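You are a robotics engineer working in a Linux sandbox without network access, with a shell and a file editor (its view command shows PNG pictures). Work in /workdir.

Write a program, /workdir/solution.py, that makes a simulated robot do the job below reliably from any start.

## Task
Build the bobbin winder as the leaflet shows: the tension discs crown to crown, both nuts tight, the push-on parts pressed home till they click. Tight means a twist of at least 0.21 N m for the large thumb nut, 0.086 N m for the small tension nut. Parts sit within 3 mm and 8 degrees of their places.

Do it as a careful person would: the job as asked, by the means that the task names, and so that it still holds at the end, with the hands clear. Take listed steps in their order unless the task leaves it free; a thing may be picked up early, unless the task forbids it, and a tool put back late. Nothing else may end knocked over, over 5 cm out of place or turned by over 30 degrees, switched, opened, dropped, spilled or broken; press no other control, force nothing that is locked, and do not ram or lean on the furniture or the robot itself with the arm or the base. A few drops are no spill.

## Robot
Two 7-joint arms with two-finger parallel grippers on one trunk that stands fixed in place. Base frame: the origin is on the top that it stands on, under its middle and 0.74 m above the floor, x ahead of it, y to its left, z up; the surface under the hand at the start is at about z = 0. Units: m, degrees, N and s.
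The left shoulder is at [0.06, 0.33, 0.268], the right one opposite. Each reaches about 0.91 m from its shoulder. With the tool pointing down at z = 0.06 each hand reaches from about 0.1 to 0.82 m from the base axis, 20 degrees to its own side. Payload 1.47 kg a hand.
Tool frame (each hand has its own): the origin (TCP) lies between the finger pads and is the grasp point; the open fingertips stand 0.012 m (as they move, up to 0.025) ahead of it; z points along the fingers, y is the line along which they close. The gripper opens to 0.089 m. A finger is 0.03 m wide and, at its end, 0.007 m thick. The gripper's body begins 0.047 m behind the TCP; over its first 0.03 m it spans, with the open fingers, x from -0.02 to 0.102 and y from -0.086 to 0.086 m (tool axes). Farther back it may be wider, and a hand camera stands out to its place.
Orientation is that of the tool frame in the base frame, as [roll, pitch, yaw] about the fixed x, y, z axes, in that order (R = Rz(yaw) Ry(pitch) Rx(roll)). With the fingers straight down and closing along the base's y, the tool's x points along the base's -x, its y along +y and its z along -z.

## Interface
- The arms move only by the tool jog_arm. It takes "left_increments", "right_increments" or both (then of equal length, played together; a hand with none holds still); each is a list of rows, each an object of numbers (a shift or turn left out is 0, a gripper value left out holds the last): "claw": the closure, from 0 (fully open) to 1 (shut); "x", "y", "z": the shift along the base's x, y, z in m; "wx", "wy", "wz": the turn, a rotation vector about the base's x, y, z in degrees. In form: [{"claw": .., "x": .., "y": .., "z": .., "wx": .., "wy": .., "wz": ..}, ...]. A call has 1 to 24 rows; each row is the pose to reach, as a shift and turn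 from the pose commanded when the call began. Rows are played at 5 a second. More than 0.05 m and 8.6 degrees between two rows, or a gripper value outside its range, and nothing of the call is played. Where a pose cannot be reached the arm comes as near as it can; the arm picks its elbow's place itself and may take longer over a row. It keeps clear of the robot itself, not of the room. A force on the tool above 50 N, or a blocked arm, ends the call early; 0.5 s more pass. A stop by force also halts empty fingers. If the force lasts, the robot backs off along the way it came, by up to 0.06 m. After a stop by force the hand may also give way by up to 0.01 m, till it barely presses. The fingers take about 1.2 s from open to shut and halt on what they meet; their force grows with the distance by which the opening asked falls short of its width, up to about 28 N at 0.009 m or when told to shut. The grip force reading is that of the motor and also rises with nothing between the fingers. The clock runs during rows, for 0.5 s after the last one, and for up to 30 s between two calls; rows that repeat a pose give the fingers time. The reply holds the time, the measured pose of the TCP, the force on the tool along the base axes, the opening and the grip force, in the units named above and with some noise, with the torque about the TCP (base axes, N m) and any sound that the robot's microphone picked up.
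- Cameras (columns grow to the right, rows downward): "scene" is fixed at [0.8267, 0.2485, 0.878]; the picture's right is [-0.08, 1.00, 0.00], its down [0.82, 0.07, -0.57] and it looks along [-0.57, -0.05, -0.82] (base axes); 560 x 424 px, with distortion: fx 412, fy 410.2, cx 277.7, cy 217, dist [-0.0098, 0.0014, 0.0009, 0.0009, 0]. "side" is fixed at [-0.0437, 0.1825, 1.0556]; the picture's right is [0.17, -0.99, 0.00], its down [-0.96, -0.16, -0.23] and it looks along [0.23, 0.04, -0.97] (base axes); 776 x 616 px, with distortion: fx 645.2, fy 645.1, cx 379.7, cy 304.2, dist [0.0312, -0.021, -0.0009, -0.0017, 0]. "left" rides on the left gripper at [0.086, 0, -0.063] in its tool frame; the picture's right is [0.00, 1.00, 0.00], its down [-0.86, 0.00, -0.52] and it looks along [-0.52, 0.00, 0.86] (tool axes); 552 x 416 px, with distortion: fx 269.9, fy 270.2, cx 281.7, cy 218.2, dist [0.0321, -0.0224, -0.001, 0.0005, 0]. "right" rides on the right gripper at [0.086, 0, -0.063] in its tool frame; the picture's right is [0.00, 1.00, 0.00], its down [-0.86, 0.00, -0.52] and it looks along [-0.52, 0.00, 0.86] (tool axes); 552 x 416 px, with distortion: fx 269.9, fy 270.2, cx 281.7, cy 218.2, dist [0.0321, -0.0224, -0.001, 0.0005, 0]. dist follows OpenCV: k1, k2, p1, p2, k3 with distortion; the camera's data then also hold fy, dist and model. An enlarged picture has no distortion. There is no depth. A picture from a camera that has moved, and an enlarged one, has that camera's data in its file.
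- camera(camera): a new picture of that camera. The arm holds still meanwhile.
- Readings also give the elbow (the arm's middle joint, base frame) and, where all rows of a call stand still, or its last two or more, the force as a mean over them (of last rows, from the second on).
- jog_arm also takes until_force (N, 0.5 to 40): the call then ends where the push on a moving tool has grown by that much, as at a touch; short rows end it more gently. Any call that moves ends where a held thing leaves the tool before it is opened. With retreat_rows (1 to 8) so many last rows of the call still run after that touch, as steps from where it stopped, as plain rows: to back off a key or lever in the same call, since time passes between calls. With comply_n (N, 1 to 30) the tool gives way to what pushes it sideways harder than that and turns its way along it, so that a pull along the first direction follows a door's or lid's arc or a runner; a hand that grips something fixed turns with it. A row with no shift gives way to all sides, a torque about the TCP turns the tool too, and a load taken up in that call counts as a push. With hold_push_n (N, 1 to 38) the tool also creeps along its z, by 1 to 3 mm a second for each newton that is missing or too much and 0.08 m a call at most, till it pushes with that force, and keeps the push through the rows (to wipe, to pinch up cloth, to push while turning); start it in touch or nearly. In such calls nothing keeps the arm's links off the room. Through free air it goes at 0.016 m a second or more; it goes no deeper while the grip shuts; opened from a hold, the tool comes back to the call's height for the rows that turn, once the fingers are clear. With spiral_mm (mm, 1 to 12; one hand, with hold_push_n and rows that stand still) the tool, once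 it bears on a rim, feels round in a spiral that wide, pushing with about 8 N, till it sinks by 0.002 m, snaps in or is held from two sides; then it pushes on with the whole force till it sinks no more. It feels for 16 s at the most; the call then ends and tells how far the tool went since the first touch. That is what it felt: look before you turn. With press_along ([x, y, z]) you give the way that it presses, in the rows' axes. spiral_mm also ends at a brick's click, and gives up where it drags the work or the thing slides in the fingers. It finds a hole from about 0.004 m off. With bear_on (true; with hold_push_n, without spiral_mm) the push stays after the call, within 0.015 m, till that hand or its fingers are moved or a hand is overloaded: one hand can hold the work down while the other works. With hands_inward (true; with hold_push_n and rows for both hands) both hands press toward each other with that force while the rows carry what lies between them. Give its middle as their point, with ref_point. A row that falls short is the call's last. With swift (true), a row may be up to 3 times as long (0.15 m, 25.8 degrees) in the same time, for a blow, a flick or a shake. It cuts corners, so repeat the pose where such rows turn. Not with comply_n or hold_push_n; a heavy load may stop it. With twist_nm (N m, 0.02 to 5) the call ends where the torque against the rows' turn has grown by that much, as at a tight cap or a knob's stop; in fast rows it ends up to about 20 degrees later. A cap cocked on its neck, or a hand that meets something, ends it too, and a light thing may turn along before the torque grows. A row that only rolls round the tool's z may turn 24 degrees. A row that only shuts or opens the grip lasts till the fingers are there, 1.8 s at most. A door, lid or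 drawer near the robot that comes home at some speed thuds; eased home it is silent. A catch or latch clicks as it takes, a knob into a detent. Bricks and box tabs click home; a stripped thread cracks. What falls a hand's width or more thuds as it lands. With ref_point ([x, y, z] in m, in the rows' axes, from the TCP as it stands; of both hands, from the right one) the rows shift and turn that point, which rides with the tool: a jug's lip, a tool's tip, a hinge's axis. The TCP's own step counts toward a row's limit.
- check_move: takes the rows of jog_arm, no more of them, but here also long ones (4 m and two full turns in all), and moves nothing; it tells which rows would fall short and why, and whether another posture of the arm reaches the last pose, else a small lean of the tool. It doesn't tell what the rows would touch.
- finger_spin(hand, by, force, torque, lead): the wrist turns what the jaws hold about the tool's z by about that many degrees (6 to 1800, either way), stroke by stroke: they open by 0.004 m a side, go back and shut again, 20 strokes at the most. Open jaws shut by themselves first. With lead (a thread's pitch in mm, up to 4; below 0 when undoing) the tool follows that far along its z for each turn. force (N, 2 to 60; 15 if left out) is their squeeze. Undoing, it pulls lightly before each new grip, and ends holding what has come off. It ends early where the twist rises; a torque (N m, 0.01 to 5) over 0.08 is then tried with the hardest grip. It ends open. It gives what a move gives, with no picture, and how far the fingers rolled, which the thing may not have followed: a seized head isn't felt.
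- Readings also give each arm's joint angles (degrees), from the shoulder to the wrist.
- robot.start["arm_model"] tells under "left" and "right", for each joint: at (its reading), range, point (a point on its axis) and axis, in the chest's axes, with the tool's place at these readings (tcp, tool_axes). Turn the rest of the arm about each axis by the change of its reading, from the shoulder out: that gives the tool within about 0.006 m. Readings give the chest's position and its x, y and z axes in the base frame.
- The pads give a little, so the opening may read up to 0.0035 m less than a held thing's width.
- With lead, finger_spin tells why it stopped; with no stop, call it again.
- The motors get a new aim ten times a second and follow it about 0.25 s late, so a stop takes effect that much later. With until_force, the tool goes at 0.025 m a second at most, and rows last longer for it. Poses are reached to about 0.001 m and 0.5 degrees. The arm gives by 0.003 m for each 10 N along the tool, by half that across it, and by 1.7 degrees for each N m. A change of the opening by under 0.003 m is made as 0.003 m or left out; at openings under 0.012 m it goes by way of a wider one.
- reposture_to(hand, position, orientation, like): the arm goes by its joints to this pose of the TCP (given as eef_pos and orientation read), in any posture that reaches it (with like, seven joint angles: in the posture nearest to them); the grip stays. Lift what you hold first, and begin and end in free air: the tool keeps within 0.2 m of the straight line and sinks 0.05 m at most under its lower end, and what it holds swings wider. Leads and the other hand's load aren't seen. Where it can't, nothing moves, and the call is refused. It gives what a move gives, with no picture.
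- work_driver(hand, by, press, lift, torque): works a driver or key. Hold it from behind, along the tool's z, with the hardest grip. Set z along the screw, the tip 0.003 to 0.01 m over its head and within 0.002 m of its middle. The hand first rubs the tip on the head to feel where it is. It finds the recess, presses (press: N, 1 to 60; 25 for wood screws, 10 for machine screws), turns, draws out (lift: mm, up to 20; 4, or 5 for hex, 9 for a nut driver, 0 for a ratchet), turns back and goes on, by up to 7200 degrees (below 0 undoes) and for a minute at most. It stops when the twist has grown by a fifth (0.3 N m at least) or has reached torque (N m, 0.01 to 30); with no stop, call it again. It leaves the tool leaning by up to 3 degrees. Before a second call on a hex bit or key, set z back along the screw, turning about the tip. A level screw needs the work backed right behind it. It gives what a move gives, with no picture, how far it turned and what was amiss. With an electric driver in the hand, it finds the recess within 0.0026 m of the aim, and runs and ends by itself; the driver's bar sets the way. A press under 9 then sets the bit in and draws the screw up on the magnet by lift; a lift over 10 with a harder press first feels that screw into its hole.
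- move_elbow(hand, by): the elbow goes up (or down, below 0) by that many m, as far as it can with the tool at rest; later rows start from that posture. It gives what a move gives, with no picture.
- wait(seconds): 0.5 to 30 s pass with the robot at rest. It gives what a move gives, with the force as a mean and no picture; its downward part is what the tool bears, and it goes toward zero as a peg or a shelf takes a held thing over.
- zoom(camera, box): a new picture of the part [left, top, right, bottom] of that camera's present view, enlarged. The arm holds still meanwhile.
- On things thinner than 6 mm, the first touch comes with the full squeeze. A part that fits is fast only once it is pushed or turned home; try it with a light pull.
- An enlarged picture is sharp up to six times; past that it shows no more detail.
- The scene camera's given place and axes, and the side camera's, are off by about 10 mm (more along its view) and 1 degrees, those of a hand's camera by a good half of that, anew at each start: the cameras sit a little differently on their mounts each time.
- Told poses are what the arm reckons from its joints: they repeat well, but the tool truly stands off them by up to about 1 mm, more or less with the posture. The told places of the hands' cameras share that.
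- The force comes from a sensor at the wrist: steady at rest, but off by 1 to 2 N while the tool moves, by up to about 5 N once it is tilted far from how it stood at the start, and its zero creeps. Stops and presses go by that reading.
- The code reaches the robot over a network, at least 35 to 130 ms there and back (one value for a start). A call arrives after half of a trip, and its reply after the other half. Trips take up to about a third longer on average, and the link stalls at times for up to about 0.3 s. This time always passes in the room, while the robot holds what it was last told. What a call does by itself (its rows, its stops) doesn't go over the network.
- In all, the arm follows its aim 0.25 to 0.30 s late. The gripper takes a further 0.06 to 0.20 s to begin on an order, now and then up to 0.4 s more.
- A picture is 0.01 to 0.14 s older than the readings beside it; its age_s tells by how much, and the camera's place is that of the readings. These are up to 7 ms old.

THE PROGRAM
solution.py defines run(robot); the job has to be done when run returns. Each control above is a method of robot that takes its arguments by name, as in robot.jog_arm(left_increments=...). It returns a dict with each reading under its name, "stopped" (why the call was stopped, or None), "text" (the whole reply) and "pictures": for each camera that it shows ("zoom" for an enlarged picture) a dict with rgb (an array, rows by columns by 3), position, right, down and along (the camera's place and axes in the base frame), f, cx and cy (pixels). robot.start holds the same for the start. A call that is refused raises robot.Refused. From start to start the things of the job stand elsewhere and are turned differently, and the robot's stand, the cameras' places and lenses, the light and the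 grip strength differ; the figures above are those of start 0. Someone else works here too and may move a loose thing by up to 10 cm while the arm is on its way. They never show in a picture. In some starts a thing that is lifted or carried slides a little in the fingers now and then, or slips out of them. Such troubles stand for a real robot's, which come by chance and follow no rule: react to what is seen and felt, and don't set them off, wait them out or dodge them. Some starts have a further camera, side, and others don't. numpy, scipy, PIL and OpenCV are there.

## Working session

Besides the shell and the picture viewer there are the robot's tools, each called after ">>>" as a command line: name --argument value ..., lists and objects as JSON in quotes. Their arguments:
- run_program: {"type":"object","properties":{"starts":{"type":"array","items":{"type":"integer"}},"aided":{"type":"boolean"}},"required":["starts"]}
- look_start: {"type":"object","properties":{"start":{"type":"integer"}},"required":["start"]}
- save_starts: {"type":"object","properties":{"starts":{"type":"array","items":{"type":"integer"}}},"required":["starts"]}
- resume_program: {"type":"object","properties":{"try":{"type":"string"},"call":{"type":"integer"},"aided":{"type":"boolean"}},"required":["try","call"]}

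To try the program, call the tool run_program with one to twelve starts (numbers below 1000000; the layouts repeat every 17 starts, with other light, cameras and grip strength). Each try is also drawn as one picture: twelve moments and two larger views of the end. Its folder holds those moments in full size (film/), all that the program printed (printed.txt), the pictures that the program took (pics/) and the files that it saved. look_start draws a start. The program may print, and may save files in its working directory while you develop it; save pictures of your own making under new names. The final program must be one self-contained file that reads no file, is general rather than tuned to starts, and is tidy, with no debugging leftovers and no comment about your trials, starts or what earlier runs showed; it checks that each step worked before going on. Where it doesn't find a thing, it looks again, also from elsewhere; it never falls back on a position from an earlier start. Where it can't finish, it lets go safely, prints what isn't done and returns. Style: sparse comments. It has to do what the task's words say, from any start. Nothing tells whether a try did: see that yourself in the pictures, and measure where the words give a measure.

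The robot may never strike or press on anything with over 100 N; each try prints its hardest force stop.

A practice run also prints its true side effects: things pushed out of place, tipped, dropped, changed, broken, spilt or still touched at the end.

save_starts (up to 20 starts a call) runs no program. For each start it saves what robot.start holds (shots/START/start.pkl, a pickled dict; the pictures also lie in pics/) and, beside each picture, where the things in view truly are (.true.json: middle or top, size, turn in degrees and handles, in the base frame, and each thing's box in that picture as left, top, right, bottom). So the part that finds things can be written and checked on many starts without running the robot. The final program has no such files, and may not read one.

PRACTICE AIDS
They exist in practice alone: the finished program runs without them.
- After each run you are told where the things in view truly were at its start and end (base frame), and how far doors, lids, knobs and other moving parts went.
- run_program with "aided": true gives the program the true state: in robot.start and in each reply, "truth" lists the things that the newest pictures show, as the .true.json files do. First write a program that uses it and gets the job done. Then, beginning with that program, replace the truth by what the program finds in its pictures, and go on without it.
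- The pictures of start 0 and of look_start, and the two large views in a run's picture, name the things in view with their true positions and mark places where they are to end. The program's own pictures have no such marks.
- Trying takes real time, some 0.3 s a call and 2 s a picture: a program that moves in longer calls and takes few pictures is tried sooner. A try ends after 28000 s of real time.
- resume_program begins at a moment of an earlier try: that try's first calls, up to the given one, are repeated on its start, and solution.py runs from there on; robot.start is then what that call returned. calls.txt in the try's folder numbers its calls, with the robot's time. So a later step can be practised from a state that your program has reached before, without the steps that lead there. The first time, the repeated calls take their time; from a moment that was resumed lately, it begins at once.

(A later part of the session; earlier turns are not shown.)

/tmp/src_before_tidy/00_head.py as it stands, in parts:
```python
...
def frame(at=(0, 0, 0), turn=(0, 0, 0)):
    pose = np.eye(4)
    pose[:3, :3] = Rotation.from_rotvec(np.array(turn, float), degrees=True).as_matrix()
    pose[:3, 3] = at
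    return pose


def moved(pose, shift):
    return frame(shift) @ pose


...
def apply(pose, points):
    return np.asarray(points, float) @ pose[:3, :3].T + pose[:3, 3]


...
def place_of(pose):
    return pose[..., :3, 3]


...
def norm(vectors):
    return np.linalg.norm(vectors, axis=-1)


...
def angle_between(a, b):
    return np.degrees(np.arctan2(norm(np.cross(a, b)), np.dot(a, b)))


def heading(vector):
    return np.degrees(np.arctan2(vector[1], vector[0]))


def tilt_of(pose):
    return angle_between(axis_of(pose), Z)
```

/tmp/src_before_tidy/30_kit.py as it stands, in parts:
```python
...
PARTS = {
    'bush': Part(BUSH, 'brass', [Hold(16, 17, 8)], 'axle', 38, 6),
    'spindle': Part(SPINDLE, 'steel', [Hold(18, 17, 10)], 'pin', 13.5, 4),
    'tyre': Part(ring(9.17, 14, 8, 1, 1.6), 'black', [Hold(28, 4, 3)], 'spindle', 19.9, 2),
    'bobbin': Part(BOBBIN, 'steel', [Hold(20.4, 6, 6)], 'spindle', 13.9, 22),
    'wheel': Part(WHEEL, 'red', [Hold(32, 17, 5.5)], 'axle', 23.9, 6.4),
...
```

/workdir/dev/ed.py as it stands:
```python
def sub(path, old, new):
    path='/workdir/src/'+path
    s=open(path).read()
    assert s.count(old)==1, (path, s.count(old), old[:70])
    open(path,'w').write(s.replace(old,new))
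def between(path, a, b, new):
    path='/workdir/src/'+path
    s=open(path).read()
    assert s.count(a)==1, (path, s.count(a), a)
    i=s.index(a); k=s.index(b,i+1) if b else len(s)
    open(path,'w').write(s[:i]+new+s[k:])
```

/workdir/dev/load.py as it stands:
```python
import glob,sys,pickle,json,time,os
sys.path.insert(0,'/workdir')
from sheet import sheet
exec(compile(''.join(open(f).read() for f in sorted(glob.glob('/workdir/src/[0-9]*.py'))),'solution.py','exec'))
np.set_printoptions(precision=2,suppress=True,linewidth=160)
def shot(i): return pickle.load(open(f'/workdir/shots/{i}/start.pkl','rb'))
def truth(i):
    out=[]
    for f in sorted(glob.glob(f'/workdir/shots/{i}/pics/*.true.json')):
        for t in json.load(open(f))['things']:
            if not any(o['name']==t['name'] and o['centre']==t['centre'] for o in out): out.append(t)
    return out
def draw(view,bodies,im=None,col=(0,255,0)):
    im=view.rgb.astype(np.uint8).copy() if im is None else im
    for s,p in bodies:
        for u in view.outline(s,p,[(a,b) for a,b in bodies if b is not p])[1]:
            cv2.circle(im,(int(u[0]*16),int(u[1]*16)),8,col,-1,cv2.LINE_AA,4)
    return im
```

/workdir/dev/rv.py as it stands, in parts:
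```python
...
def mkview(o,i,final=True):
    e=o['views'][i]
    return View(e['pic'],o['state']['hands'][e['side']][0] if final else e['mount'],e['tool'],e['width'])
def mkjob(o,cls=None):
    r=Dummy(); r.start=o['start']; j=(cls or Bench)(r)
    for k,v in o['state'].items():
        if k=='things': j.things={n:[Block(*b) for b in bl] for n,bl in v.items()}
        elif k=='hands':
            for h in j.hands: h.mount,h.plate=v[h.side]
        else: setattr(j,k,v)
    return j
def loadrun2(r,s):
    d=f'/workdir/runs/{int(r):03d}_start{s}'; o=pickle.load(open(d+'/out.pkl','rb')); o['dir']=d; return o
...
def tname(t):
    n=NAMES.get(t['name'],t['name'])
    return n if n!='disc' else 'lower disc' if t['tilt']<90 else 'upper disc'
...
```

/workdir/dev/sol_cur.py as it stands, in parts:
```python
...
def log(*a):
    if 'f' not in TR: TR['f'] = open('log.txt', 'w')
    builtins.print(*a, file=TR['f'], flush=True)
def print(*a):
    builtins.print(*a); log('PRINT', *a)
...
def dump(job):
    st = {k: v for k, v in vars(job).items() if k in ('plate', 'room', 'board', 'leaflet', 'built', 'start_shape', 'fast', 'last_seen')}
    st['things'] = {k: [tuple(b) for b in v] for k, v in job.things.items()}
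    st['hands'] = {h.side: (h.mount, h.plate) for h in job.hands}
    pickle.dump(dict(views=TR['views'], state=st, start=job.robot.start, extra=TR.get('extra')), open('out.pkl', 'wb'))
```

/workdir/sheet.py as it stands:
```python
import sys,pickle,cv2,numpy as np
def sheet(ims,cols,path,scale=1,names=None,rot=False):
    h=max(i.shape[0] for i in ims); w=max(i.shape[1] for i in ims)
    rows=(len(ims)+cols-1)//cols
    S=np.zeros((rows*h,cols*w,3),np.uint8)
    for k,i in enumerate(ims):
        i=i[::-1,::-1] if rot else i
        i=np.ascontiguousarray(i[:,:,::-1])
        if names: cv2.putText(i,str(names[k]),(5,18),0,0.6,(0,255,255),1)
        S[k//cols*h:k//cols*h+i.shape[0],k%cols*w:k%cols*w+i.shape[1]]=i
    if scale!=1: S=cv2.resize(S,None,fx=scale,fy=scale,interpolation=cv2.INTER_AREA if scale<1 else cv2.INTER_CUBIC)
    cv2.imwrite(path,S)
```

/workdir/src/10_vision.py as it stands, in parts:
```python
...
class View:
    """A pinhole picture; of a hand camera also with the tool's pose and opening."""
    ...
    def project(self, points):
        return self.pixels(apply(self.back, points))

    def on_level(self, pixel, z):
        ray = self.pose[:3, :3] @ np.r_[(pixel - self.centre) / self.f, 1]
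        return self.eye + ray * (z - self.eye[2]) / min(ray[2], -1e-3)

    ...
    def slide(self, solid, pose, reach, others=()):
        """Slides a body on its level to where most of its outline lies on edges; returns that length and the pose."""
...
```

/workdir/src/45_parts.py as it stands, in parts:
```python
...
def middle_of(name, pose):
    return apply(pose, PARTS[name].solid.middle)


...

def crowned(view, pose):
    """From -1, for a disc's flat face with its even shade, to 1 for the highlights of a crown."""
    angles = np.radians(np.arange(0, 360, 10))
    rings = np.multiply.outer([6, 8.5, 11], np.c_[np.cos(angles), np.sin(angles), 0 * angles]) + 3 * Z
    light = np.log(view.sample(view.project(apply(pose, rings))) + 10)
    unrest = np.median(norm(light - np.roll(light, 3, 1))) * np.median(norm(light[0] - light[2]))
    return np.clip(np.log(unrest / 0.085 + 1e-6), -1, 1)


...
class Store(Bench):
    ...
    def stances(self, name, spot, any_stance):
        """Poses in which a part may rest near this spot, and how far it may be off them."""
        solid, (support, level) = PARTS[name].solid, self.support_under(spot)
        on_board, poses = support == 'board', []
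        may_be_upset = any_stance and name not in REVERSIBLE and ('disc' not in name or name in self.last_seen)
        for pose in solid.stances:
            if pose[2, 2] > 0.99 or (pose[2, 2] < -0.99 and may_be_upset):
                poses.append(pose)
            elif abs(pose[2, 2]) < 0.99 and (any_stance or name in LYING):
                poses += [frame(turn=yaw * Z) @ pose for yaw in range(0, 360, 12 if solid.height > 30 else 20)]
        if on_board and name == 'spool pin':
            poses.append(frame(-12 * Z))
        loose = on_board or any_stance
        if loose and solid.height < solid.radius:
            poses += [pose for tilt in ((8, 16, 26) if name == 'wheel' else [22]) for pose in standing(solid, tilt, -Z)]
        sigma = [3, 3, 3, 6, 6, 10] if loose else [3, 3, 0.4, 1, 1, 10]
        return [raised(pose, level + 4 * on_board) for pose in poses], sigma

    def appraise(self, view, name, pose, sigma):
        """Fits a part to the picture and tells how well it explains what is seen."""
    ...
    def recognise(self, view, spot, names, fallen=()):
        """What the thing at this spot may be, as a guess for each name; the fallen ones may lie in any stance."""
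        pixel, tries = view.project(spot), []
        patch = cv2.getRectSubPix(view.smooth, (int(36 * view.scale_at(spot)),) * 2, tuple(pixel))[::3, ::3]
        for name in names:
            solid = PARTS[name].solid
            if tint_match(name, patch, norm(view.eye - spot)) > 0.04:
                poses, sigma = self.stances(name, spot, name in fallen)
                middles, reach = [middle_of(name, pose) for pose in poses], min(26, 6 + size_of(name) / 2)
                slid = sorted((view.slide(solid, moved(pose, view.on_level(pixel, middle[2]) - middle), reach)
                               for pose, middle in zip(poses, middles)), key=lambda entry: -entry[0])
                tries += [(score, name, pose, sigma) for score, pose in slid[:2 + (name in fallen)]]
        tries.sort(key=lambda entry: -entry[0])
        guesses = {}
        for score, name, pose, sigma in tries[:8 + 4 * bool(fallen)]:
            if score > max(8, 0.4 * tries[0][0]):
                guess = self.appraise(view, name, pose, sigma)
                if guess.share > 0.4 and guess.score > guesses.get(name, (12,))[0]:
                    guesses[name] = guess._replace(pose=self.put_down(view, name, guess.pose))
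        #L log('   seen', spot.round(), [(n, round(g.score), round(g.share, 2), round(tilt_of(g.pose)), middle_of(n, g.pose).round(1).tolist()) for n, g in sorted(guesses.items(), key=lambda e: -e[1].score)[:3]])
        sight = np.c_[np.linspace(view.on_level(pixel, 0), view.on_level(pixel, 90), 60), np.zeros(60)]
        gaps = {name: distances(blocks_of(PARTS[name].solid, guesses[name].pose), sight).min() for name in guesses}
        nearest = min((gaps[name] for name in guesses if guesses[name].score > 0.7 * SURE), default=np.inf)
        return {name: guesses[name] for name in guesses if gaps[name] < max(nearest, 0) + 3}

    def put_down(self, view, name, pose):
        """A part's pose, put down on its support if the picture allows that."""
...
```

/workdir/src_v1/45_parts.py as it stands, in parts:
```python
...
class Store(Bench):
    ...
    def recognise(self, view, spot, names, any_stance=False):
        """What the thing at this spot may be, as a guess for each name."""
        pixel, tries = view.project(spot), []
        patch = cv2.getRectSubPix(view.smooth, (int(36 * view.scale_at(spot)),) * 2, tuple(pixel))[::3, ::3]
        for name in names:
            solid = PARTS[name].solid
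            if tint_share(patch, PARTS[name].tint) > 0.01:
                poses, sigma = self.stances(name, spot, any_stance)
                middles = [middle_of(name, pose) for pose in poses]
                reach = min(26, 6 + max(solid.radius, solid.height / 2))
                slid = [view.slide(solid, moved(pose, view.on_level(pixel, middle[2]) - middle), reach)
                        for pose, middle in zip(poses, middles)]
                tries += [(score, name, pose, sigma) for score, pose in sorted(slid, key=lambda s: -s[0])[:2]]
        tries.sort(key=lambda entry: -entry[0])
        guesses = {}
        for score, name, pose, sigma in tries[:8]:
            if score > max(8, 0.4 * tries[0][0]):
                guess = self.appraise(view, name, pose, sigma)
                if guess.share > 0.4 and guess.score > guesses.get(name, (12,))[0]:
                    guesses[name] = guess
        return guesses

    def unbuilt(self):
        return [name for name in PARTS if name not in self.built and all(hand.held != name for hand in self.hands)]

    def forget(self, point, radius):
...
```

>>> run_program --starts '[75,63,65,67]' --aided true

```text
start 75: the program ran to its end; ended at 2613 s after 2405 calls; force stops 0; side effects: none; picture: runs/053_start75/film.png
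truly, at the start (base frame, m): axle bush middle [0.403, 0.252, 0.012], turned -151.0 degrees; drive wheel middle [0.463, 0.122, 0.013], turned -131.0 degrees; flat washer middle [0.099, -0.014, 0.021], turned -135.0 degrees; bobbin spindle middle [0.529, 0.236, 0.018], turned -18.0 degrees; steel bobbin middle [0.253, 0.343, 0.006], turned 60.0 degrees; tension disc middle [0.06, -0.053, 0.022], turned -135.0 degrees; tension disc middle [0.021, -0.092, 0.022], turned -135.0 degrees; tension spring middle [0.104, -0.115, 0.019], turned -135.0 degrees; felt pad middle [0.138, -0.053, 0.022], turned -135.0 degrees; mint thread spool middle [0.36, 0.02, 0.028], turned -54.0 degrees; large thumb nut middle [0.173, 0.192, 0.008], turned -120.0 degrees; crank knob middle [0.32, 0.408, 0.01], turned -179.0 degrees; rubber tyre middle [0.06, -0.131, 0.024], turned -135.0 degrees; small tension nut middle [0.249, 0.28, 0.006], turned 141.0 degrees; guide post middle [0.017, 0.124, 0.007], turned -21.0 degrees; spool pin middle [0.177, -0.092, 0.047], turned -135.0 degrees
truly, at the end (base frame, m): axle bush middle [0.308, 0.145, 0.03], turned 172.0 degrees; drive wheel middle [0.308, 0.145, 0.032], turned -132.0 degrees; flat washer middle [0.102, -0.009, 0.021], turned -145.0 degrees; bobbin spindle middle [0.259, 0.096, 0.034], turned 42.0 degrees; steel bobbin middle [0.259, 0.096, 0.044], turned -168.0 degrees; tension disc middle [0.199, 0.081, 0.026], turned 36.0 degrees; tension disc middle [0.199, 0.081, 0.03], turned 121.0 degrees; tension spring middle [0.199, 0.081, 0.039], turned -159.0 degrees; felt pad middle [0.149, -0.008, 0.006], turned -45.0 degrees; mint thread spool middle [0.192, 0.013, 0.048], turned -71.0 degrees; large thumb nut middle [0.111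, 0.272, 0.013], turned -50.0 degrees; crank knob middle [0.28, 0.113, 0.044], turned 51.0 degrees; rubber tyre middle [0.259, 0.096, 0.022], turned -60.0 degrees; small tension nut middle [0.199, 0.081, 0.052], turned 5.0 degrees; guide post middle [0.246, 0.034, 0.025], turned 133.0 degrees; spool pin middle [0.192, 0.013, 0.047], turned -107.0 degrees
 where it was
MISHAP 801.9 the washer is not where it was
MISHAP 825.1 the washer is not where it was
MISHAP 840.2 the washer is not where it was
MISHAP 865.3 the washer is not where it was
MISHAP 876.1 the washer is not where it was
MISHAP 885.1 the washer is not where it was
MISHAP 896.8 the washer is not where it was
MISHAP 907.5 the washer is not where it was
MISHAP 920.9 the washer is not where it was
MISHAP 932.0 the washer is not where it was
MISHAP 943.6 the washer is not where it was
MISHAP 954.4 the washer is not where it was
MISHAP 963.5 the washer is not where it was
MISHAP 972.6 the washer is not where it was
MISHAP 981.8 the washer is not where it was
GAVE UP washer the washer is not where it was
DROP large nut 1006
MISHAP 1007.4 the large nut was dropped
MISHAP 1044.8 the large nut is out of reach
MISHAP 1051.7 the large nut is out of reach
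MISHAP 1060.0 the large nut is out of reach
MISHAP 1068.4 the large nut is out of reach
MISHAP 1076.8 the large nut is out of reach
MISHAP 1089.7 the large nut is out of reach
MISHAP 1098.0 the large nut is out of reach
MISHAP 1107.2 the large nut is out of reach
MISHAP 1122.4 the large nut is out of reach
MISHAP 1131.0 the large nut is out of reach
MISHAP 1142.3 the large nut is out of reach
MISHAP 1157.5 the large nut is out of reach
MISHAP 1166.1 the large nut is out of reach
MISHAP 1176.4 the large nut is out of reach
MISHAP 1190.4 the large nut is out of reach
GAVE UP large nut the large nut is out of reach
DROP lower disc 1295
MISHAP 1296.3 the lower disc was dropped
DROP upper disc 1382
MISHAP 1383.3 the upper disc was dropped
DROP spring 1508
MISHAP 1509.7 the spring was dropped
DROP small nut 1615
MISHAP 1616.2 the small nut was dropped
DROP felt 1947
MISHAP 1948.0 the felt was dropped
MISHAP 2058.9 the felt is out of reach
MISHAP 2156.3 the felt is out of reach
MISHAP 2169.6 the felt is out of reach
MISHAP 2267.3 the felt is out of reach
MISHAP 2371.3 the felt is out of reach
MISHAP 2384.1 the felt is out of reach
MISHAP 2389.6 the felt is out of reach
MISHAP 2394.8 the felt is out of reach
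MISHAP 2399.9 the felt is out of reach
MISHAP 2405.1 the felt is out of reach
MISHAP 2410.4 the felt is out of reach
MISHAP 2415.6 the felt is out of reach
MISHAP 2420.8 the felt is out of reach
MISHAP 2425.9 the felt is out of reach
MISHAP 2431.1 the felt is out of reach
GAVE UP felt the felt is out of reach
DROP stopper 2520
MISHAP 2521.3 the stopper was dropped
The bobbin winder is built.
t 2612.6 cpu 572

start 63: the program ran to its end; ended at 2429 s after 1648 calls; force stops 0; side effects: none; picture: runs/053_start63/film.png
truly, at the start (base frame, m): axle bush middle [0.301, 0.418, 0.012], turned -139.0 degrees; drive wheel middle [0.422, 0.084, 0.013], turned -68.0 degrees; flat washer middle [0.17, 0.057, 0.021], turned -135.0 degrees; bobbin spindle middle [0.187, 0.191, 0.018], turned -11.0 degrees; steel bobbin middle [0.31, 0.25, 0.006], turned -14.0 degrees; tension disc middle [0.131, 0.018, 0.022], turned -135.0 degrees; tension disc middle [0.092, -0.021, 0.022], turned -135.0 degrees; tension spring middle [0.156, -0.023, 0.019], turned -145.0 degrees; felt pad middle [0.209, 0.018, 0.022], turned -135.0 degrees; mint thread spool middle [0.278, -0.078, 0.028], turned 154.0 degrees; large thumb nut middle [0.517, 0.303, 0.008], turned -140.0 degrees; crank knob middle [0.264, 0.273, 0.01], turned -94.0 degrees; rubber tyre middle [0.131, -0.06, 0.024], turned -135.0 degrees; small tension nut middle [0.576, 0.213, 0.006], turned 1.0 degrees; guide post middle [0.37, -0.026, 0.007], turned 121.0 degrees; spool pin middle [0.247, -0.021, 0.047], turned -135.0 degrees
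truly, at the end (base frame, m): axle bush middle [0.378, 0.216, 0.03], turned -141.0 degrees; drive wheel middle [0.378, 0.216, 0.032], turned -134.0 degrees; flat washer middle [0.379, 0.215, 0.043], turned -124.0 degrees; bobbin spindle middle [0.329, 0.167, 0.034], turned -148.0 degrees; steel bobbin middle [0.329, 0.167, 0.044], turned -41.0 degrees; tension disc middle [0.269, 0.152, 0.026], turned 16.0 degrees; tension disc middle [0.27, 0.152, 0.03], turned -125.0 degrees; tension spring middle [0.27, 0.152, 0.039], turned -124.0 degrees; felt pad middle [0.191, 0.091, 0.006], turned 170.0 degrees; mint thread spool middle [0.278, -0.078, 0.028], turned 154.0 degrees; large thumb nut middle [0.378, 0.216, 0.052], turned 118.0 degrees; crank knob middle [0.348, 0.185, 0.044], turned 45.0 degrees; rubber tyre middle [0.329, 0.167, 0.022], turned -104.0 degrees; small tension nut middle [0.269, 0.152, 0.052], turned -102.0 degrees; guide post middle [0.317, 0.105, 0.025], turned -1.0 degrees; spool pin middle [0.393, 0.033, 0.007], turned 142.0 degrees
DROP bush 140
MISHAP 141.7 the bush was dropped
DROP spindle 228
MISHAP 229.8 the spindle was dropped
DROP wheel 458
MISHAP 459.3 the wheel was dropped
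DROP large nut 613
MISHAP 614.8 the large nut was dropped
DROP lower disc 990
MISHAP 991.1 the lower disc was dropped
DROP spring 1286
MISHAP 1286.8 the spring was dropped
DROP spool pin 1606
MISHAP 1607.1 the spool pin was dropped
MISHAP 1627.8 the spool pin is not where it was
MISHAP 1633.0 the spool pin is not where it was
MISHAP 1671.0 the spool pin is not where it was
MISHAP 1773.0 the spool pin is out of reach
MISHAP 1912.4 the spool pin is out of reach
MISHAP 2014.0 the spool pin is out of reach
MISHAP 2066.2 the spool pin is not where it was
MISHAP 2170.3 the spool pin is out of reach
MISHAP 2322.8 the spool pin is out of reach
MISHAP 2334.1 the spool pin is not where it was
MISHAP 2338.1 the spool pin is not where it was
MISHAP 2342.0 the spool pin is not where it was
MISHAP 2355.7 the spool pin is not where it was
MISHAP 2414.7 the spool pin is not where it was
MISHAP 2423.3 the spool pin is not where it was
GAVE UP spool pin the spool pin is not where it was
Stopped: the spool pin is not where it was. Not done: spool pin, felt, spool, stopper
t 2428.3 cpu 504

start 65: the program ran to its end; ended at 4201 s after 3010 calls; force stops 1, the hardest at 50 N; side effects: none; picture: runs/053_start65/film.png
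truly, at the start (base frame, m): axle bush middle [0.542, 0.489, 0.012], turned 58.0 degrees; drive wheel middle [0.722, 0.265, 0.013], turned -159.0 degrees; flat washer middle [0.17, 0.057, 0.021], turned -135.0 degrees; bobbin spindle middle [0.582, 0.349, 0.018], turned -119.0 degrees; steel bobbin middle [0.439, 0.305, 0.006], turned 84.0 degrees; tension disc middle [0.131, 0.018, 0.022], turned -135.0 degrees; tension disc middle [0.092, -0.021, 0.022], turned -135.0 degrees; tension spring middle [0.162, -0.008, 0.019], turned -130.0 degrees; felt pad middle [0.209, 0.018, 0.022], turned -135.0 degrees; mint thread spool middle [0.143, -0.194, 0.028], turned 89.0 degrees; large thumb nut middle [0.241, 0.218, 0.008], turned 16.0 degrees; crank knob middle [0.536, 0.278, 0.01], turned -76.0 degrees; rubber tyre middle [0.131, -0.06, 0.024], turned -135.0 degrees; small tension nut middle [0.329, 0.451, 0.006], turned 25.0 degrees; guide post middle [0.323, 0.025, 0.007], turned -134.0 degrees; spool pin middle [0.247, -0.021, 0.047], turned -135.0 degrees
truly, at the end (base frame, m): axle bush middle [0.378, 0.216, 0.03], turned -76.0 degrees; drive wheel middle [0.378, 0.216, 0.031], turned -133.0 degrees; flat washer middle [0.378, 0.215, 0.043], turned -131.0 degrees; bobbin spindle middle [0.329, 0.167, 0.034], turned 109.0 degrees; steel bobbin middle [0.329, 0.167, 0.044], turned 69.0 degrees; tension disc middle [0.269, 0.152, 0.026], turned 131.0 degrees; tension disc middle [0.269, 0.152, 0.03], turned -135.0 degrees; tension spring middle [0.269, 0.151, 0.039], turned -68.0 degrees; felt pad middle [0.262, 0.083, 0.022], turned -118.0 degrees; mint thread spool middle [0.263, 0.084, 0.052], turned -130.0 degrees; large thumb nut middle [0.378,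 0.216, 0.052], turned -135.0 degrees; crank knob middle [0.348, 0.185, 0.045], turned 98.0 degrees; rubber tyre middle [0.329, 0.167, 0.022], turned -111.0 degrees; small tension nut middle [0.269, 0.152, 0.052], turned 151.0 degrees; guide post middle [0.207, 0.081, 0.007], turned -135.0 degrees; spool pin middle [0.263, 0.083, 0.047], turned -149.0 degrees
MISHAP 217.9 the bush slipped out of the fingers
MISHAP 250.3 the bush slipped out of the fingers
MISHAP 331.0 the spindle slipped out of the fingers
DROP tyre 469
MISHAP 470.8 the tyre was dropped
GAVE UP tyre the tyre was dropped
DROP large nut 1147
MISHAP 1148.4 the large nut was dropped
MISHAP 1343.7 the large nut slipped out of the fingers
DROP knob 1749
MISHAP 1750.4 the knob was dropped
DROP lower disc 1888
MISHAP 1889.0 the lower disc was dropped
DROP small nut 2249
MISHAP 2250.4 the small nut was dropped
DROP guide post 2565
MISHAP 2566.7 the guide post was dropped
MISHAP 2713.7 the guide post is out of reach
MISHAP 2810.6 the guide post is out of reach
MISHAP 2912.0 the guide post is out of reach
MISHAP 3010.8 the guide post is out of reach
MISHAP 3109.4 the guide post is out of reach
MISHAP 3222.5 the guide post is out of reach
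MISHAP 3337.5 the guide post is out of reach
MISHAP 3443.6 the guide post is out of reach
MISHAP 3552.6 the guide post is out of reach
GAVE UP guide post time cap
DROP spool 3752
MISHAP 3753.4 the spool was dropped
MISHAP 3838.0 the spool would not go on
MISHAP 3852.3 the spool would not go on
MISHAP 3874.6 the spool would not go on
DROP stopper 3975
MISHAP 3976.0 the stopper was dropped
MISHAP 4117.7 the stopper would not go on
MISHAP 4128.3 the stopper cannot be put on as it was held
The bobbin winder is built.
t 4200.4 cpu 901

start 67: the program ran to its end; ended at 2126 s after 1620 calls; force stops 0; side effects: none; picture: runs/053_start67/film.png
truly, at the start (base frame, m): axle bush middle [0.485, 0.296, 0.012], turned 95.0 degrees; drive wheel middle [0.555, 0.202, 0.013], turned -128.0 degrees; flat washer middle [0.17, 0.057, 0.021], turned -135.0 degrees; bobbin spindle middle [0.46, 0.344, 0.018], turned 123.0 degrees; steel bobbin middle [0.545, 0.338, 0.006], turned -126.0 degrees; tension disc middle [0.131, 0.018, 0.022], turned -135.0 degrees; tension disc middle [0.092, -0.021, 0.022], turned -135.0 degrees; tension spring middle [0.163, -0.033, 0.019], turned -129.0 degrees; felt pad middle [0.209, 0.018, 0.022], turned -135.0 degrees; mint thread spool middle [0.454, 0.065, 0.028], turned -2.0 degrees; large thumb nut middle [0.681, 0.33, 0.008], turned 74.0 degrees; crank knob middle [0.258, 0.284, 0.01], turned 97.0 degrees; rubber tyre middle [0.131, -0.06, 0.024], turned -135.0 degrees; small tension nut middle [0.311, 0.307, 0.006], turned 153.0 degrees; guide post middle [0.373, 0.098, 0.007], turned 17.0 degrees; spool pin middle [0.247, -0.021, 0.047], turned -135.0 degrees
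truly, at the end (base frame, m): axle bush middle [0.378, 0.216, 0.03], turned 93.0 degrees; drive wheel middle [0.378, 0.216, 0.032], turned -136.0 degrees; flat washer middle [0.378, 0.215, 0.043], turned -139.0 degrees; bobbin spindle middle [0.329, 0.166, 0.034], turned 115.0 degrees; steel bobbin middle [0.329, 0.166, 0.044], turned 171.0 degrees; tension disc middle [0.27, 0.152, 0.03], turned 60.0 degrees; tension disc middle [0.27, 0.152, 0.026], turned -140.0 degrees; tension spring middle [0.269, 0.152, 0.039], turned -78.0 degrees; felt pad middle [0.208, 0.018, 0.022], turned -134.0 degrees; mint thread spool middle [0.454, 0.065, 0.028], turned -2.0 degrees; large thumb nut middle [0.378, 0.216, 0.052], turned 0.0 degrees; crank knob middle [0.348, 0.186, 0.044], turned -111.0 degrees; rubber tyre middle [0.329, 0.166, 0.022], turned -51.0 degrees; small tension nut middle [0.269, 0.152, 0.052], turned -153.0 degrees; guide post middle [0.317, 0.105, 0.025], turned 132.0 degrees; spool pin middle [0.274, -0.002, 0.014], turned 125.0 degrees
DROP spindle 184
MISHAP 185.6 the spindle was dropped
DROP washer 453
MISHAP 454.7 the washer was dropped
DROP knob 755
MISHAP 757.0 the knob was dropped
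DROP lower disc 882
MISHAP 883.8 the lower disc was dropped
MISHAP 997.8 the lower disc would not go on
DROP small nut 1125
MISHAP 1125.6 the small nut was dropped
DROP spool pin 1422
MISHAP 1423.3 the spool pin was dropped
MISHAP 1447.0 the spool pin is not where it was
MISHAP 1458.2 the spool pin is not where it was
MISHAP 1484.7 the spool pin is not where it was
MISHAP 1588.2 the spool pin is out of reach
MISHAP 1679.5 the fingers missed the spool pin
MISHAP 1774.8 the spool pin is not where it was
MISHAP 1780.0 the spool pin is not where it was
MISHAP 1827.4 the fingers missed the spool pin
MISHAP 1877.9 the spool pin is not where it was
MISHAP 1932.8 the spool pin is not where it was
MISHAP 1967.7 the spool pin could not be measured
MISHAP 2010.7 the spool pin could not be measured
MISHAP 2045.2 the spool pin could not be measured
MISHAP 2082.6 the spool pin could not be measured
MISHAP 2117.0 the spool pin could not be measured
GAVE UP spool pin the spool pin could not be measured
Stopped: the spool pin could not be measured. Not done: spool pin, felt, spool, stopper
t 2126.0 cpu 300
```

```bash
cd /workdir; sed -n '/===== washer/,/MISHAP 840/p' runs/053_start75/log.txt | grep -v '^  \[' | grep -v '\[\]$' | sed 's/np.float64//g' | cut -c1-200 | awk '!/^  view/ {print prev; print} {prev=$0}' | uniq | head -50; cat dev/show.py
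```

```text
===== washer 728.1 250.775056761
  view 123 left at [ 96. -12.  13.] 49.5
   seen [ 96. -12.  13.] [('washer', 69, (0.73), 25, [97.7, -14.1, 13.8]), ('upper disc', 41, (0.64), 25, [99.3, -14.5, 17.6]), ('lower disc', 29, (0.81), 0, [97.3, -14.7, 13.5])]
PICK washer left cost 12.6 lean 63 off [ 2.12 -2.33  0.59] [ 1.11 24.01 -0.  ] grip [-15.45  -0.    24.3 ]
  view 125 left at [ 98. -14.  14.] 49.5
   seen [ 98. -14.  14.] [('washer', 73, (0.75), 17, [99.6, -13.9, 15.4]), ('upper disc', 58, (0.83), 21, [100.0, -13.8, 11.7]), ('lower disc', 19, (0.63), 17, [100.1, -14.4, 17.6])]
NUDGE washer [114.17   5.78  40.82] [20.   34.64  0.  ] lean 50 cost 15.8
  view 129 right at [107. -12.  20.] 80
   seen [107. -12.  20.] [('washer', 51, (0.6), 23, [101.6, -9.2, 19.6]), ('upper disc', 35, (0.58), 23, [102.7, -8.9, 19.8]), ('lower disc', 18, (0.59), 23, [103.0, -9.3, 21.0])]
  view 136 right at [102.  -9.  20.] 49.5
PRINT MISHAP 777.7 the washer is not where it was
  view 140 right at [104. -11.  20.] 80
   seen [104. -11.  20.] [('washer', 78, (0.75), 20, [102.0, -8.8, 20.2]), ('upper disc', 38, (0.62), 0, [100.3, -11.6, 14.5]), ('lower disc', 19, (0.62), 0, [99.9, -12.3, 13.5])]
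  view 143 right at [100.  20.  20.] 80
   seen [100.  20.  20.] [('upper disc', 18, (0.46), 0, [100.5, -11.7, 14.5])]
  view 144 right at [102.  -9.  20.] 49.5
   seen [102.  -9.  20.] [('washer', 30, (0.48), 25, [101.9, -7.7, 20.7])]
PICK washer right cost 15.1 lean 55 off [-0.11  1.08  0.48] [ 35.9  -16.23  -4.36] grip [-10.69   0.    23.2 ]
  view 146 right at [102.  -8.  21.] 49.5
PRINT MISHAP 801.9 the washer is not where it was
  view 149 right at [104. -12.  20.] 80
   seen [104. -12.  20.] [('washer', 63, (0.67), 24, [102.5, -8.6, 20.8]), ('upper disc', 27, (0.52), 24, [102.0, -9.2, 19.4]), ('lower disc', 13, (0.52), 27, [102.1, -10.0, 20.1])]
  view 153 right at [103.  -9.  21.] 49.5
   seen [103.  -9.  21.] [('washer', 37, (0.52), 27, [99.8, -9.0, 18.6]), ('upper disc', 15, (0.42), 21, [100.2, -8.2, 19.3])]
PICK washer right cost 15.6 lean 16 off [-2.71 -0.39 -2.25] [ -7.11  33.72 -10.02] grip [ 9.64  0.   22.99]
  view 155 right at [100.  -9.  19.] 49.5
PRINT MISHAP 825.1 the washer is not where it was
  view 157 right at [108. -10.  20.] 80
   seen [108. -10.  20.] [('washer', 52, (0.61), 31, [101.6, -8.6, 20.1]), ('upper disc', 17, (0.44), 24, [101.1, -7.7, 19.8]), ('lower disc', 14, (0.48), 22, [102.7, -10.3, 21.0])]
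  view 165 left at [102.  -9.  20.] 49.5
   seen [102.  -9.  20.] [('spring', 31, (0.57), 90, [97.9, -14.2, 18.3])]
PRINT MISHAP 840.2 the washer is not where it was
from rv import *
# show.py run start cols scale idx...
o=loadrun2(sys.argv[1],sys.argv[2]); ids=[int(a) for a in sys.argv[5:]]
sheet([np.asarray(o['views'][i]['pic']['rgb']) for i in ids],int(sys.argv[3]),'/workdir/v/a.png',float(sys.argv[4]),[f"{i} {o['views'][i]['tag']} {o['views'][i]['fn']}" for i in ids])
```

```bash
cd /workdir; grep -n 'DROP' runs/053_start75/log.txt | head -4; cd dev; OMP_NUM_THREADS=1 python3 show.py 53 75 3 0.55 123 125 129 136 140 146
```

```text
255:DROP spindle [517.08 219.93  75.05] turn 37
599:DROP bobbin [268.11 305.61  80.46] turn 60
1286:DROP large nut [242.24 176.58  77.57] turn 50
1828:DROP lower disc [168.55  57.58  88.31] turn 0
```

View /workdir/v/a.png

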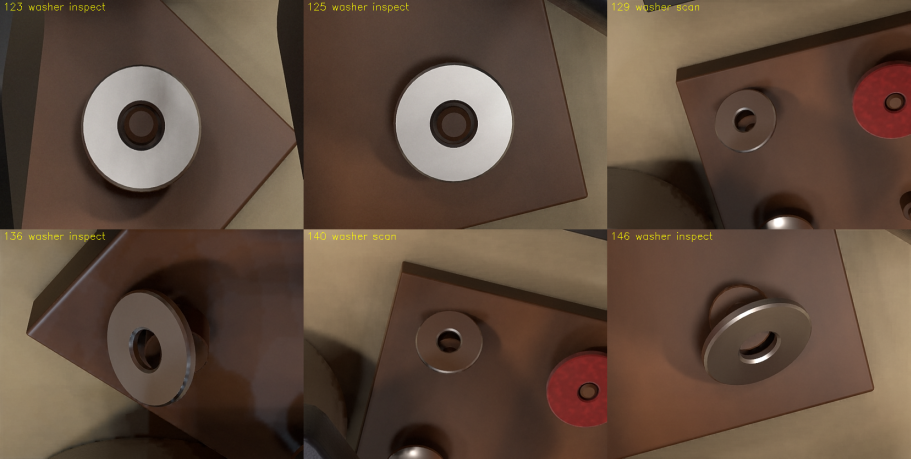

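```bash
cd /workdir; cat dev/rv.py; grep -n "seen.*washer" runs/053_start75/log.txt | sed 's/np.float64//g' | cut -c1-220 | head -4; grep -n "seen.*('washer'" -B1 runs/053_start75/log.txt | grep view | head -3
```

```text
from load import *
import glob
class Dummy:
    class Refused(Exception): pass
def loadrun(r):
    d=sorted(glob.glob(f'/workdir/runs/{int(r):03d}_*'))[0]
    o=pickle.load(open(d+'/out.pkl','rb')); o['dir']=d
    return o
def mkview(o,i,final=True):
    e=o['views'][i]
    return View(e['pic'],o['state']['hands'][e['side']][0] if final else e['mount'],e['tool'],e['width'])
def mkjob(o,cls=None):
    r=Dummy(); r.start=o['start']; j=(cls or Bench)(r)
    for k,v in o['state'].items():
        if k=='things': j.things={n:[Block(*b) for b in bl] for n,bl in v.items()}
        elif k=='hands':
            for h in j.hands: h.mount,h.plate=v[h.side]
        else: setattr(j,k,v)
    return j
def loadrun2(r,s):
    d=f'/workdir/runs/{int(r):03d}_start{s}'; o=pickle.load(open(d+'/out.pkl','rb')); o['dir']=d; return o
SURVEY={s:(9 if s in (0,2,4,8) else 7 if s==3 else 10) for s in range(17)}
NAMES={'axle bush':'bush','drive wheel':'wheel','flat washer':'washer','bobbin spindle':'spindle','steel bobbin':'bobbin','tension disc':'disc','tension spring':'spring','felt pad':'felt','mint thread spool':'spool','large thumb nut':'large nut','crank knob':'knob','rubber tyre':'tyre','small tension nut':'small nut','guide post':'guide post','spool pin':'spool pin','spool stopper':'stopper'}
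def tname(t):
    n=NAMES.get(t['name'],t['name'])
    return n if n!='disc' else 'lower disc' if t['tilt']<90 else 'upper disc'
def truths(o,upto=None):
    T={}
    for e in o['views'][:upto]:
        for t in e['truth']: T[tname(t)]=t
    return T
import re
def job_at(r,s,i):
    """The job as it stood at view i of a run."""
    o=loadrun2(r,s); j=mkjob(o,Job); e=o['views'][i]
    j.built=dict(e['built']); j.sightings=[{n:Guess(50,1,p)} for n,p in e['loose'].items()]
    for line in open(o['dir']+'/log.txt'):
        if line.startswith(f'  view {i} '): break
        m=re.search(r'reposture_to hand:(\w+) like:(\[.*?\])',line)
        if m: j.hands[m[1]=='right'].joints=np.radians(eval(m[2]))
    for k,h in enumerate(j.hands):
        if 'joints' in e: h.joints=e['joints'][k]
        h.pose=h.aim=h.tools(h.joints[None])[0]
    h=j.busy=j.hands[e['side']=='right']; h.width=e['width']
    if e['held']: h.held,h.held_width=e['held'],e['width']; j.set_grip(h,e['grip'])
    j.sort_out()
    return o,j,h
94:   seen [  61. -138.   20.] [('tyre', 137, (0.87), 0, [60.6, -131.0, 24.0]), ('washer', 13, (0.45), 20, [55.7, -128.9, 20.6])]
100:   seen [101. -15.  20.] [('washer', 62, (0.67), 0, [95.6, -11.8, 13.2]), ('lower disc', 25, (0.5), 23, [100.8, -15.9, 21.7]), ('upper disc', 15, (0.44), 0, [97.2, -11.9, 14.5])]
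784:   seen [ 96. -12.  13.] [('washer', 69, (0.73), 25, [97.7, -14.1, 13.8]), ('upper disc', 41, (0.64), 25, [99.3, -14.5, 17.6]), ('lower disc', 29, (0.81), 0, [97.3, -14.7, 13.5])]
793:   seen [ 98. -14.  14.] [('washer', 73, (0.75), 17, [99.6, -13.9, 15.4]), ('upper disc', 58, (0.83), 21, [100.0, -13.8, 11.7]), ('lower disc', 19, (0.63), 17, [100.1, -14.4, 17.6])]
93-  view 18 right at [  61. -138.   20.] 80
99-  view 21 right at [101. -15.  20.] 80
783-  view 123 left at [ 96. -12.  13.] 49.5
```

```bash
cd /workdir/dev; cat load.py | head -20; cat > /tmp/t1.py <<'EOF'
from rv import *
o=loadrun2(53,75); j=mkjob(o,Job)
for i in (21,123,125):
    v=mkview(o,i); e=o['views'][i]; spot=e['point']; name='washer'; solid=PARTS[name].solid
    print(i,'view angle %.0f dist %.0f'%(angle_between(v.eye-spot,Z),norm(v.eye-spot)))
    poses,sigma=j.stances(name,spot,False); pixel=v.project(spot)
    for pose in poses:
        m=middle_of(name,pose); s,p=v.slide(solid,moved(pose,v.on_level(pixel,m[2])-m),18)
        g=j.appraise(v,name,p,sigma); q=j.put_down(v,name,g.pose)
        print('   start %.0f slide %.0f -> score %.0f share %.2f tilt %.0f z %.1f | put down tilt %.0f z %.1f'%(tilt_of(pose),s,g.score,g.share,tilt_of(g.pose),middle_of(name,g.pose)[2],tilt_of(q),middle_of(name,q)[2]))
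print('board',place_of(j.board),heading(j.board[:,0]), [place_of(b.pose).round(1)[:2].tolist() for b in j.things['pegs']])
EOF
OMP_NUM_THREADS=1 PYTHONPATH=. python3 /tmp/t1.py; ls ../runs/*/out.pkl | awk -F/ '{print substr($3,1,3)}' | uniq -c | tr '\n' ' '; df -h /workdir | tail -1
```

```text
import glob,sys,pickle,json,time,os
sys.path.insert(0,'/workdir')
from sheet import sheet
exec(compile(''.join(open(f).read() for f in sorted(glob.glob('/workdir/src/[0-9]*.py'))),'solution.py','exec'))
np.set_printoptions(precision=2,suppress=True,linewidth=160)
def shot(i): return pickle.load(open(f'/workdir/shots/{i}/start.pkl','rb'))
def truth(i):
    out=[]
    for f in sorted(glob.glob(f'/workdir/shots/{i}/pics/*.true.json')):
        for t in json.load(open(f))['things']:
            if not any(o['name']==t['name'] and o['centre']==t['centre'] for o in out): out.append(t)
    return out
def draw(view,bodies,im=None,col=(0,255,0)):
    im=view.rgb.astype(np.uint8).copy() if im is None else im
    for s,p in bodies:
        for u in view.outline(s,p,[(a,b) for a,b in bodies if b is not p])[1]:
            cv2.circle(im,(int(u[0]*16),int(u[1]*16)),8,col,-1,cv2.LINE_AA,4)
    return im
      1 003       1 004       1 005       1 006       1 007       4 009      12 010       2 011       1 012       1 013       1 014       1 015       1 016       4 017       8 018       1 019       9 023      10 024       8 029       4 031       1 032      11 033       2 034      11 035       1 036       1 037       1 038       2 039       1 040       1 041       1 042       2 043      10 044       4 045       1 046       2 047       2 048       2 049       2 050       4 051      11 052       4 053 /dev/vda        252G   30G   52G  37% /Traceback (most recent call last):
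  File "/tmp/t1.py", line 1, in <module>
    from rv import *
  File "/workdir/dev/rv.py", line 1, in <module>
    from load import *
  File "/workdir/dev/load.py", line 3, in <module>
    from sheet import sheet
  File "/workdir/sheet.py", line 1, in <module>
    import sys,pickle,cv2,numpy as np
ModuleNotFoundError: No module named 'cv2'
```

```bash
cd /workdir/dev; OMP_NUM_THREADS=1 PYTHONPATH=.:$PYTHONPATH python3 /tmp/t1.py
```

```text
21 view angle 28 dist 346
   start 0 slide 105 -> score 62 share 0.67 tilt 2 z 15.6 | put down tilt 0 z 13.2
   start 22 slide 77 -> score 27 share 0.46 tilt 25 z 19.8 | put down tilt 25 z 19.8
   start 22 slide 74 -> score 32 share 0.50 tilt 15 z 19.9 | put down tilt 0 z 13.2
   start 22 slide 49 -> score 35 share 0.52 tilt 12 z 19.9 | put down tilt 0 z 21.2
   start 22 slide 45 -> score 12 share 0.39 tilt 13 z 21.7 | put down tilt 0 z 21.2
   start 22 slide 56 -> score 36 share 0.54 tilt 9 z 19.9 | put down tilt 0 z 21.2
   start 22 slide 72 -> score 43 share 0.58 tilt 10 z 20.2 | put down tilt 0 z 21.2
   start 22 slide 82 -> score 24 share 0.44 tilt 22 z 20.8 | put down tilt 22 z 20.8
   start 22 slide 73 -> score 32 share 0.49 tilt 21 z 19.6 | put down tilt 21 z 19.6
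123 view angle 12 dist 209
   start 0 slide 105 -> score 67 share 0.69 tilt 3 z 13.9 | put down tilt 0 z 21.2
   start 22 slide 104 -> score 69 share 0.73 tilt 25 z 13.8 | put down tilt 25 z 13.8
   start 22 slide 102 -> score 56 share 0.62 tilt 22 z 18.6 | put down tilt 22 z 18.6
   start 22 slide 82 -> score 57 share 0.64 tilt 15 z 18.8 | put down tilt 15 z 18.8
   start 22 slide 65 -> score 63 share 0.68 tilt 12 z 19.7 | put down tilt 12 z 19.7
   start 22 slide 62 -> score 74 share 0.75 tilt 10 z 19.3 | put down tilt 0 z 21.2
   start 22 slide 73 -> score 64 share 0.68 tilt 13 z 20.1 | put down tilt 13 z 20.1
   start 22 slide 93 -> score 61 share 0.66 tilt 16 z 18.9 | put down tilt 16 z 18.9
   start 22 slide 100 -> score 53 share 0.61 tilt 22 z 18.5 | put down tilt 22 z 18.5
125 view angle 6 dist 182
   start 0 slide 110 -> score 72 share 0.73 tilt 1 z 14.9 | put down tilt 0 z 21.2
   start 22 slide 97 -> score 58 share 0.65 tilt 13 z 19.8 | put down tilt 13 z 19.8
   start 22 slide 91 -> score 54 share 0.63 tilt 13 z 20.1 | put down tilt 13 z 20.1
   start 22 slide 94 -> score 46 share 0.58 tilt 14 z 20.2 | put down tilt 14 z 20.2
   start 22 slide 102 -> score 52 share 0.60 tilt 17 z 19.8 | put down tilt 17 z 19.8
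   start 22 slide 108 -> score 69 share 0.72 tilt 17 z 15.8 | put down tilt 17 z 15.8
   start 22 slide 109 -> score 73 share 0.75 tilt 17 z 15.4 | put down tilt 17 z 15.4
   start 22 slide 107 -> score 59 share 0.65 tilt 18 z 17.3 | put down tilt 18 z 17.3
   start 22 slide 104 -> score 56 share 0.64 tilt 13 z 17.4 | put down tilt 13 z 17.4
board [ 99.11 -92.23  11.97] 134.95843535145622 [[176.9, -92.3], [138.0, -131.1], [99.0, -170.0], [138.0, -53.4], [99.1, -92.2], [60.2, -131.1], [99.2, -14.4], [60.2, -53.3], [21.3, -92.2]]
```

```bash
cd /workdir/dev; cat > mkthin.py <<'EOF'
from rv import *
cases=[]
THINS=('tyre','washer','lower disc','upper disc','felt','stopper')
for d in sorted(glob.glob('/workdir/runs/0*_start*')):
    r=int(d.split('/')[-1][:3])
    if r not in (45,47,48,49,50,51,53) or not os.path.exists(d+'/out.pkl'): continue
    o=pickle.load(open(d+'/out.pkl','rb')); first={}
    st=dict(state=o['state'],start={k:v for k,v in o['start'].items() if k!='pictures'})
    for i,e in enumerate(o['views']):
        if e['span']>90 or e['fn'] not in ('inspect','scan'): continue
        near=[t for t in e['truth'] if norm(1000*np.array(t['centre'])[:2]-e['point'][:2])<12 and tname(t) in THINS]
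        if len(near)!=1: continue
        t=near[0]; c=1000*np.array(t['centre']); name=tname(t)
        if any(norm(c[:2]-(o['state']['plate']@p)[:2,3])<6 for p in e['built'].values()): continue
        if any(u is not t and norm(1000*np.array(u['centre'])[:2]-c[:2])<8 for u in e['truth']): continue
        fallen=not(abs(c[2]-20-PARTS[name].solid.height/2)<1 and min(t['tilt'],180-t['tilt'])<3)
        cases.append(dict(id=(d.split('/')[-1],i),st=st,e={k:e[k] for k in ('pic','tool','width','side','point','fn','built')},name=name,c=c,tilt=t['tilt'],fallen=fallen))
print(len(cases), sum(c['fallen'] for c in cases))
pickle.dump(cases,open('/tmp/thin.pkl','wb'))
EOF
cat > evthin.py <<'EOF'
from rv import *
cases=pickle.load(open('/tmp/thin.pkl','rb')); k=int(sys.argv[1]); out=[]; jobs={}
for c in cases[k::2]:
    j=jobs.setdefault(c['id'][0],None) or mkjob(c['st'],Job); jobs[c['id'][0]]=j; e=c['e']; name=c['name']
    j.built=dict(e['built']); j.last_seen={name:c['c']} if c['fallen'] else {}
    v=View(e['pic'],c['st']['state']['hands'][e['side']][0],e['tool'],e['width'])
    g=j.recognise(v,e['point'],[name],[name] if c['fallen'] else []).get(name)
    fold=lambda t:min(t,180-t)
    res=None if g is None else (apply(g.pose,PARTS[name].solid.height/2*Z)-c['c'],fold(tilt_of(g.pose))-fold(c['tilt']),g.score)
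    out.append((c['id'],name,e['fn'],c['fallen'],round(fold(c['tilt'])),round(angle_between(v.eye-c['c'],Z)),res))
pickle.dump(out,open(f'/tmp/thin_{sys.argv[2]}_{k}.pkl','wb'))
EOF
cat > cmpthin.py <<'EOF'
import pickle,sys,numpy as np,collections
for tag in sys.argv[1:]:
    rows=sum((pickle.load(open(f'/tmp/thin_{tag}_{k}.pkl','rb')) for k in (0,1)),[]); T=collections.defaultdict(lambda:[0,0,0])
    for id,name,fn,fallen,tilt,view,res in rows:
        key=('peg' if not fallen else 'flat' if tilt<4 else 'tilted', fn if fn=='scan' else 'steep' if view<20 else 'slant')
        T[key][0 if res is None else 2 if np.linalg.norm(res[0])<3 and abs(res[1])<7 else 1]+=1
    print(tag,'(none, wrong, right)',' '.join(f'{k[0]}/{k[1]}:{v}' for k,v in sorted(T.items())))
EOF
export OMP_NUM_THREADS=1; python3 mkthin.py && time (python3 evthin.py 0 old & python3 evthin.py 1 old; wait); python3 cmpthin.py old
```

```text
880 625
old (none, wrong, right) flat/scan:[3, 5, 246] flat/slant:[0, 2, 133] flat/steep:[0, 40, 41] peg/scan:[0, 17, 123] peg/slant:[0, 0, 75] peg/steep:[0, 16, 24] tilted/scan:[2, 40, 12] tilted/slant:[14, 34, 39] tilted/steep:[1, 8, 5]
real	0m21.070s
user	0m40.379s
sys	0m0.703s
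```

```bash
cd /workdir/dev; cp ../src/45_parts.py /tmp/45_before.py; cat > /tmp/e.py <<'EOF'
from ed import *
sub('45_parts.py', """        if on_board and name == 'spool pin':
            poses.append(frame(-12 * Z))
""", """        if on_board:
            poses.append(frame((-12 if name == 'spool pin' else 4) * Z))
""")
between('45_parts.py', "                slid = sorted((view.slide(", "        #L log('   seen'", """                slid = [view.slide(solid, moved(pose, view.on_level(pixel, middle[2]) - middle), reach)
                        for pose, middle in zip(poses, middles)]
                slid.sort(key=lambda entry: -entry[0] * likelihood(solid, entry[1]))
                tries += [(score, name, pose, sigma) for score, pose in slid[:2 + (name in fallen)]]
        tries.sort(key=lambda entry: -entry[0])
        guesses, ranks = {}, {}
        for score, name, pose, sigma in tries[:8 + 4 * bool(fallen)]:
            if score > max(8, 0.4 * tries[0][0]):
                guess = self.appraise(view, name, pose, sigma)
                if guess.share > 0.4 and guess.score > max(12, ranks.get(name, 0)):
                    guess = guess._replace(pose=self.put_down(view, name, guess.pose))
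                    rank = guess.score * likelihood(PARTS[name].solid, guess.pose)
                    if rank > ranks.get(name, 0):
                        guesses[name], ranks[name] = guess, rank
""")
sub('45_parts.py', "def crowned(view, pose):", '''def likelihood(solid, pose):
    """A round face looks alike at two tilts, so one at which the body can rest is to be preferred."""
    return 1 if any(abs(tilt_of(stance) - tilt_of(pose)) < 2 for stance in solid.stances) else float(__import__('os').environ.get('LK', 0.8))


def crowned(view, pose):''')
EOF
PYTHONPATH=. python3 /tmp/e.py; export OMP_NUM_THREADS=1; for lk in 1 0.85 0.75 0.65; do LK=$lk python3 evthin.py 0 n$lk & LK=$lk python3 evthin.py 1 n$lk; wait; done; python3 cmpthin.py old n1 n0.85 n0.75 n0.65
```

```text
old (none, wrong, right) flat/scan:[3, 5, 246] flat/slant:[0, 2, 133] flat/steep:[0, 40, 41] peg/scan:[0, 17, 123] peg/slant:[0, 0, 75] peg/steep:[0, 16, 24] tilted/scan:[2, 40, 12] tilted/slant:[14, 34, 39] tilted/steep:[1, 8, 5]
n1 (none, wrong, right) flat/scan:[3, 5, 246] flat/slant:[0, 2, 133] flat/steep:[0, 40, 41] peg/scan:[0, 17, 123] peg/slant:[0, 0, 75] peg/steep:[0, 6, 34] tilted/scan:[2, 40, 12] tilted/slant:[14, 34, 39] tilted/steep:[1, 9, 4]
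n0.85 (none, wrong, right) flat/scan:[3, 2, 249] flat/slant:[0, 2, 133] flat/steep:[0, 31, 50] peg/scan:[0, 17, 123] peg/slant:[0, 0, 75] peg/steep:[0, 0, 40] tilted/scan:[2, 40, 12] tilted/slant:[14, 34, 39] tilted/steep:[1, 9, 4]
n0.75 (none, wrong, right) flat/scan:[3, 2, 249] flat/slant:[0, 2, 133] flat/steep:[0, 31, 50] peg/scan:[0, 17, 123] peg/slant:[0, 0, 75] peg/steep:[0, 0, 40] tilted/scan:[2, 41, 11] tilted/slant:[14, 34, 39] tilted/steep:[1, 9, 4]
n0.65 (none, wrong, right) flat/scan:[3, 2, 249] flat/slant:[0, 2, 133] flat/steep:[0, 31, 50] peg/scan:[0, 17, 123] peg/slant:[0, 0, 75] peg/steep:[0, 0, 40] tilted/scan:[2, 42, 10] tilted/slant:[14, 35, 38] tilted/steep:[1, 10, 3]
```

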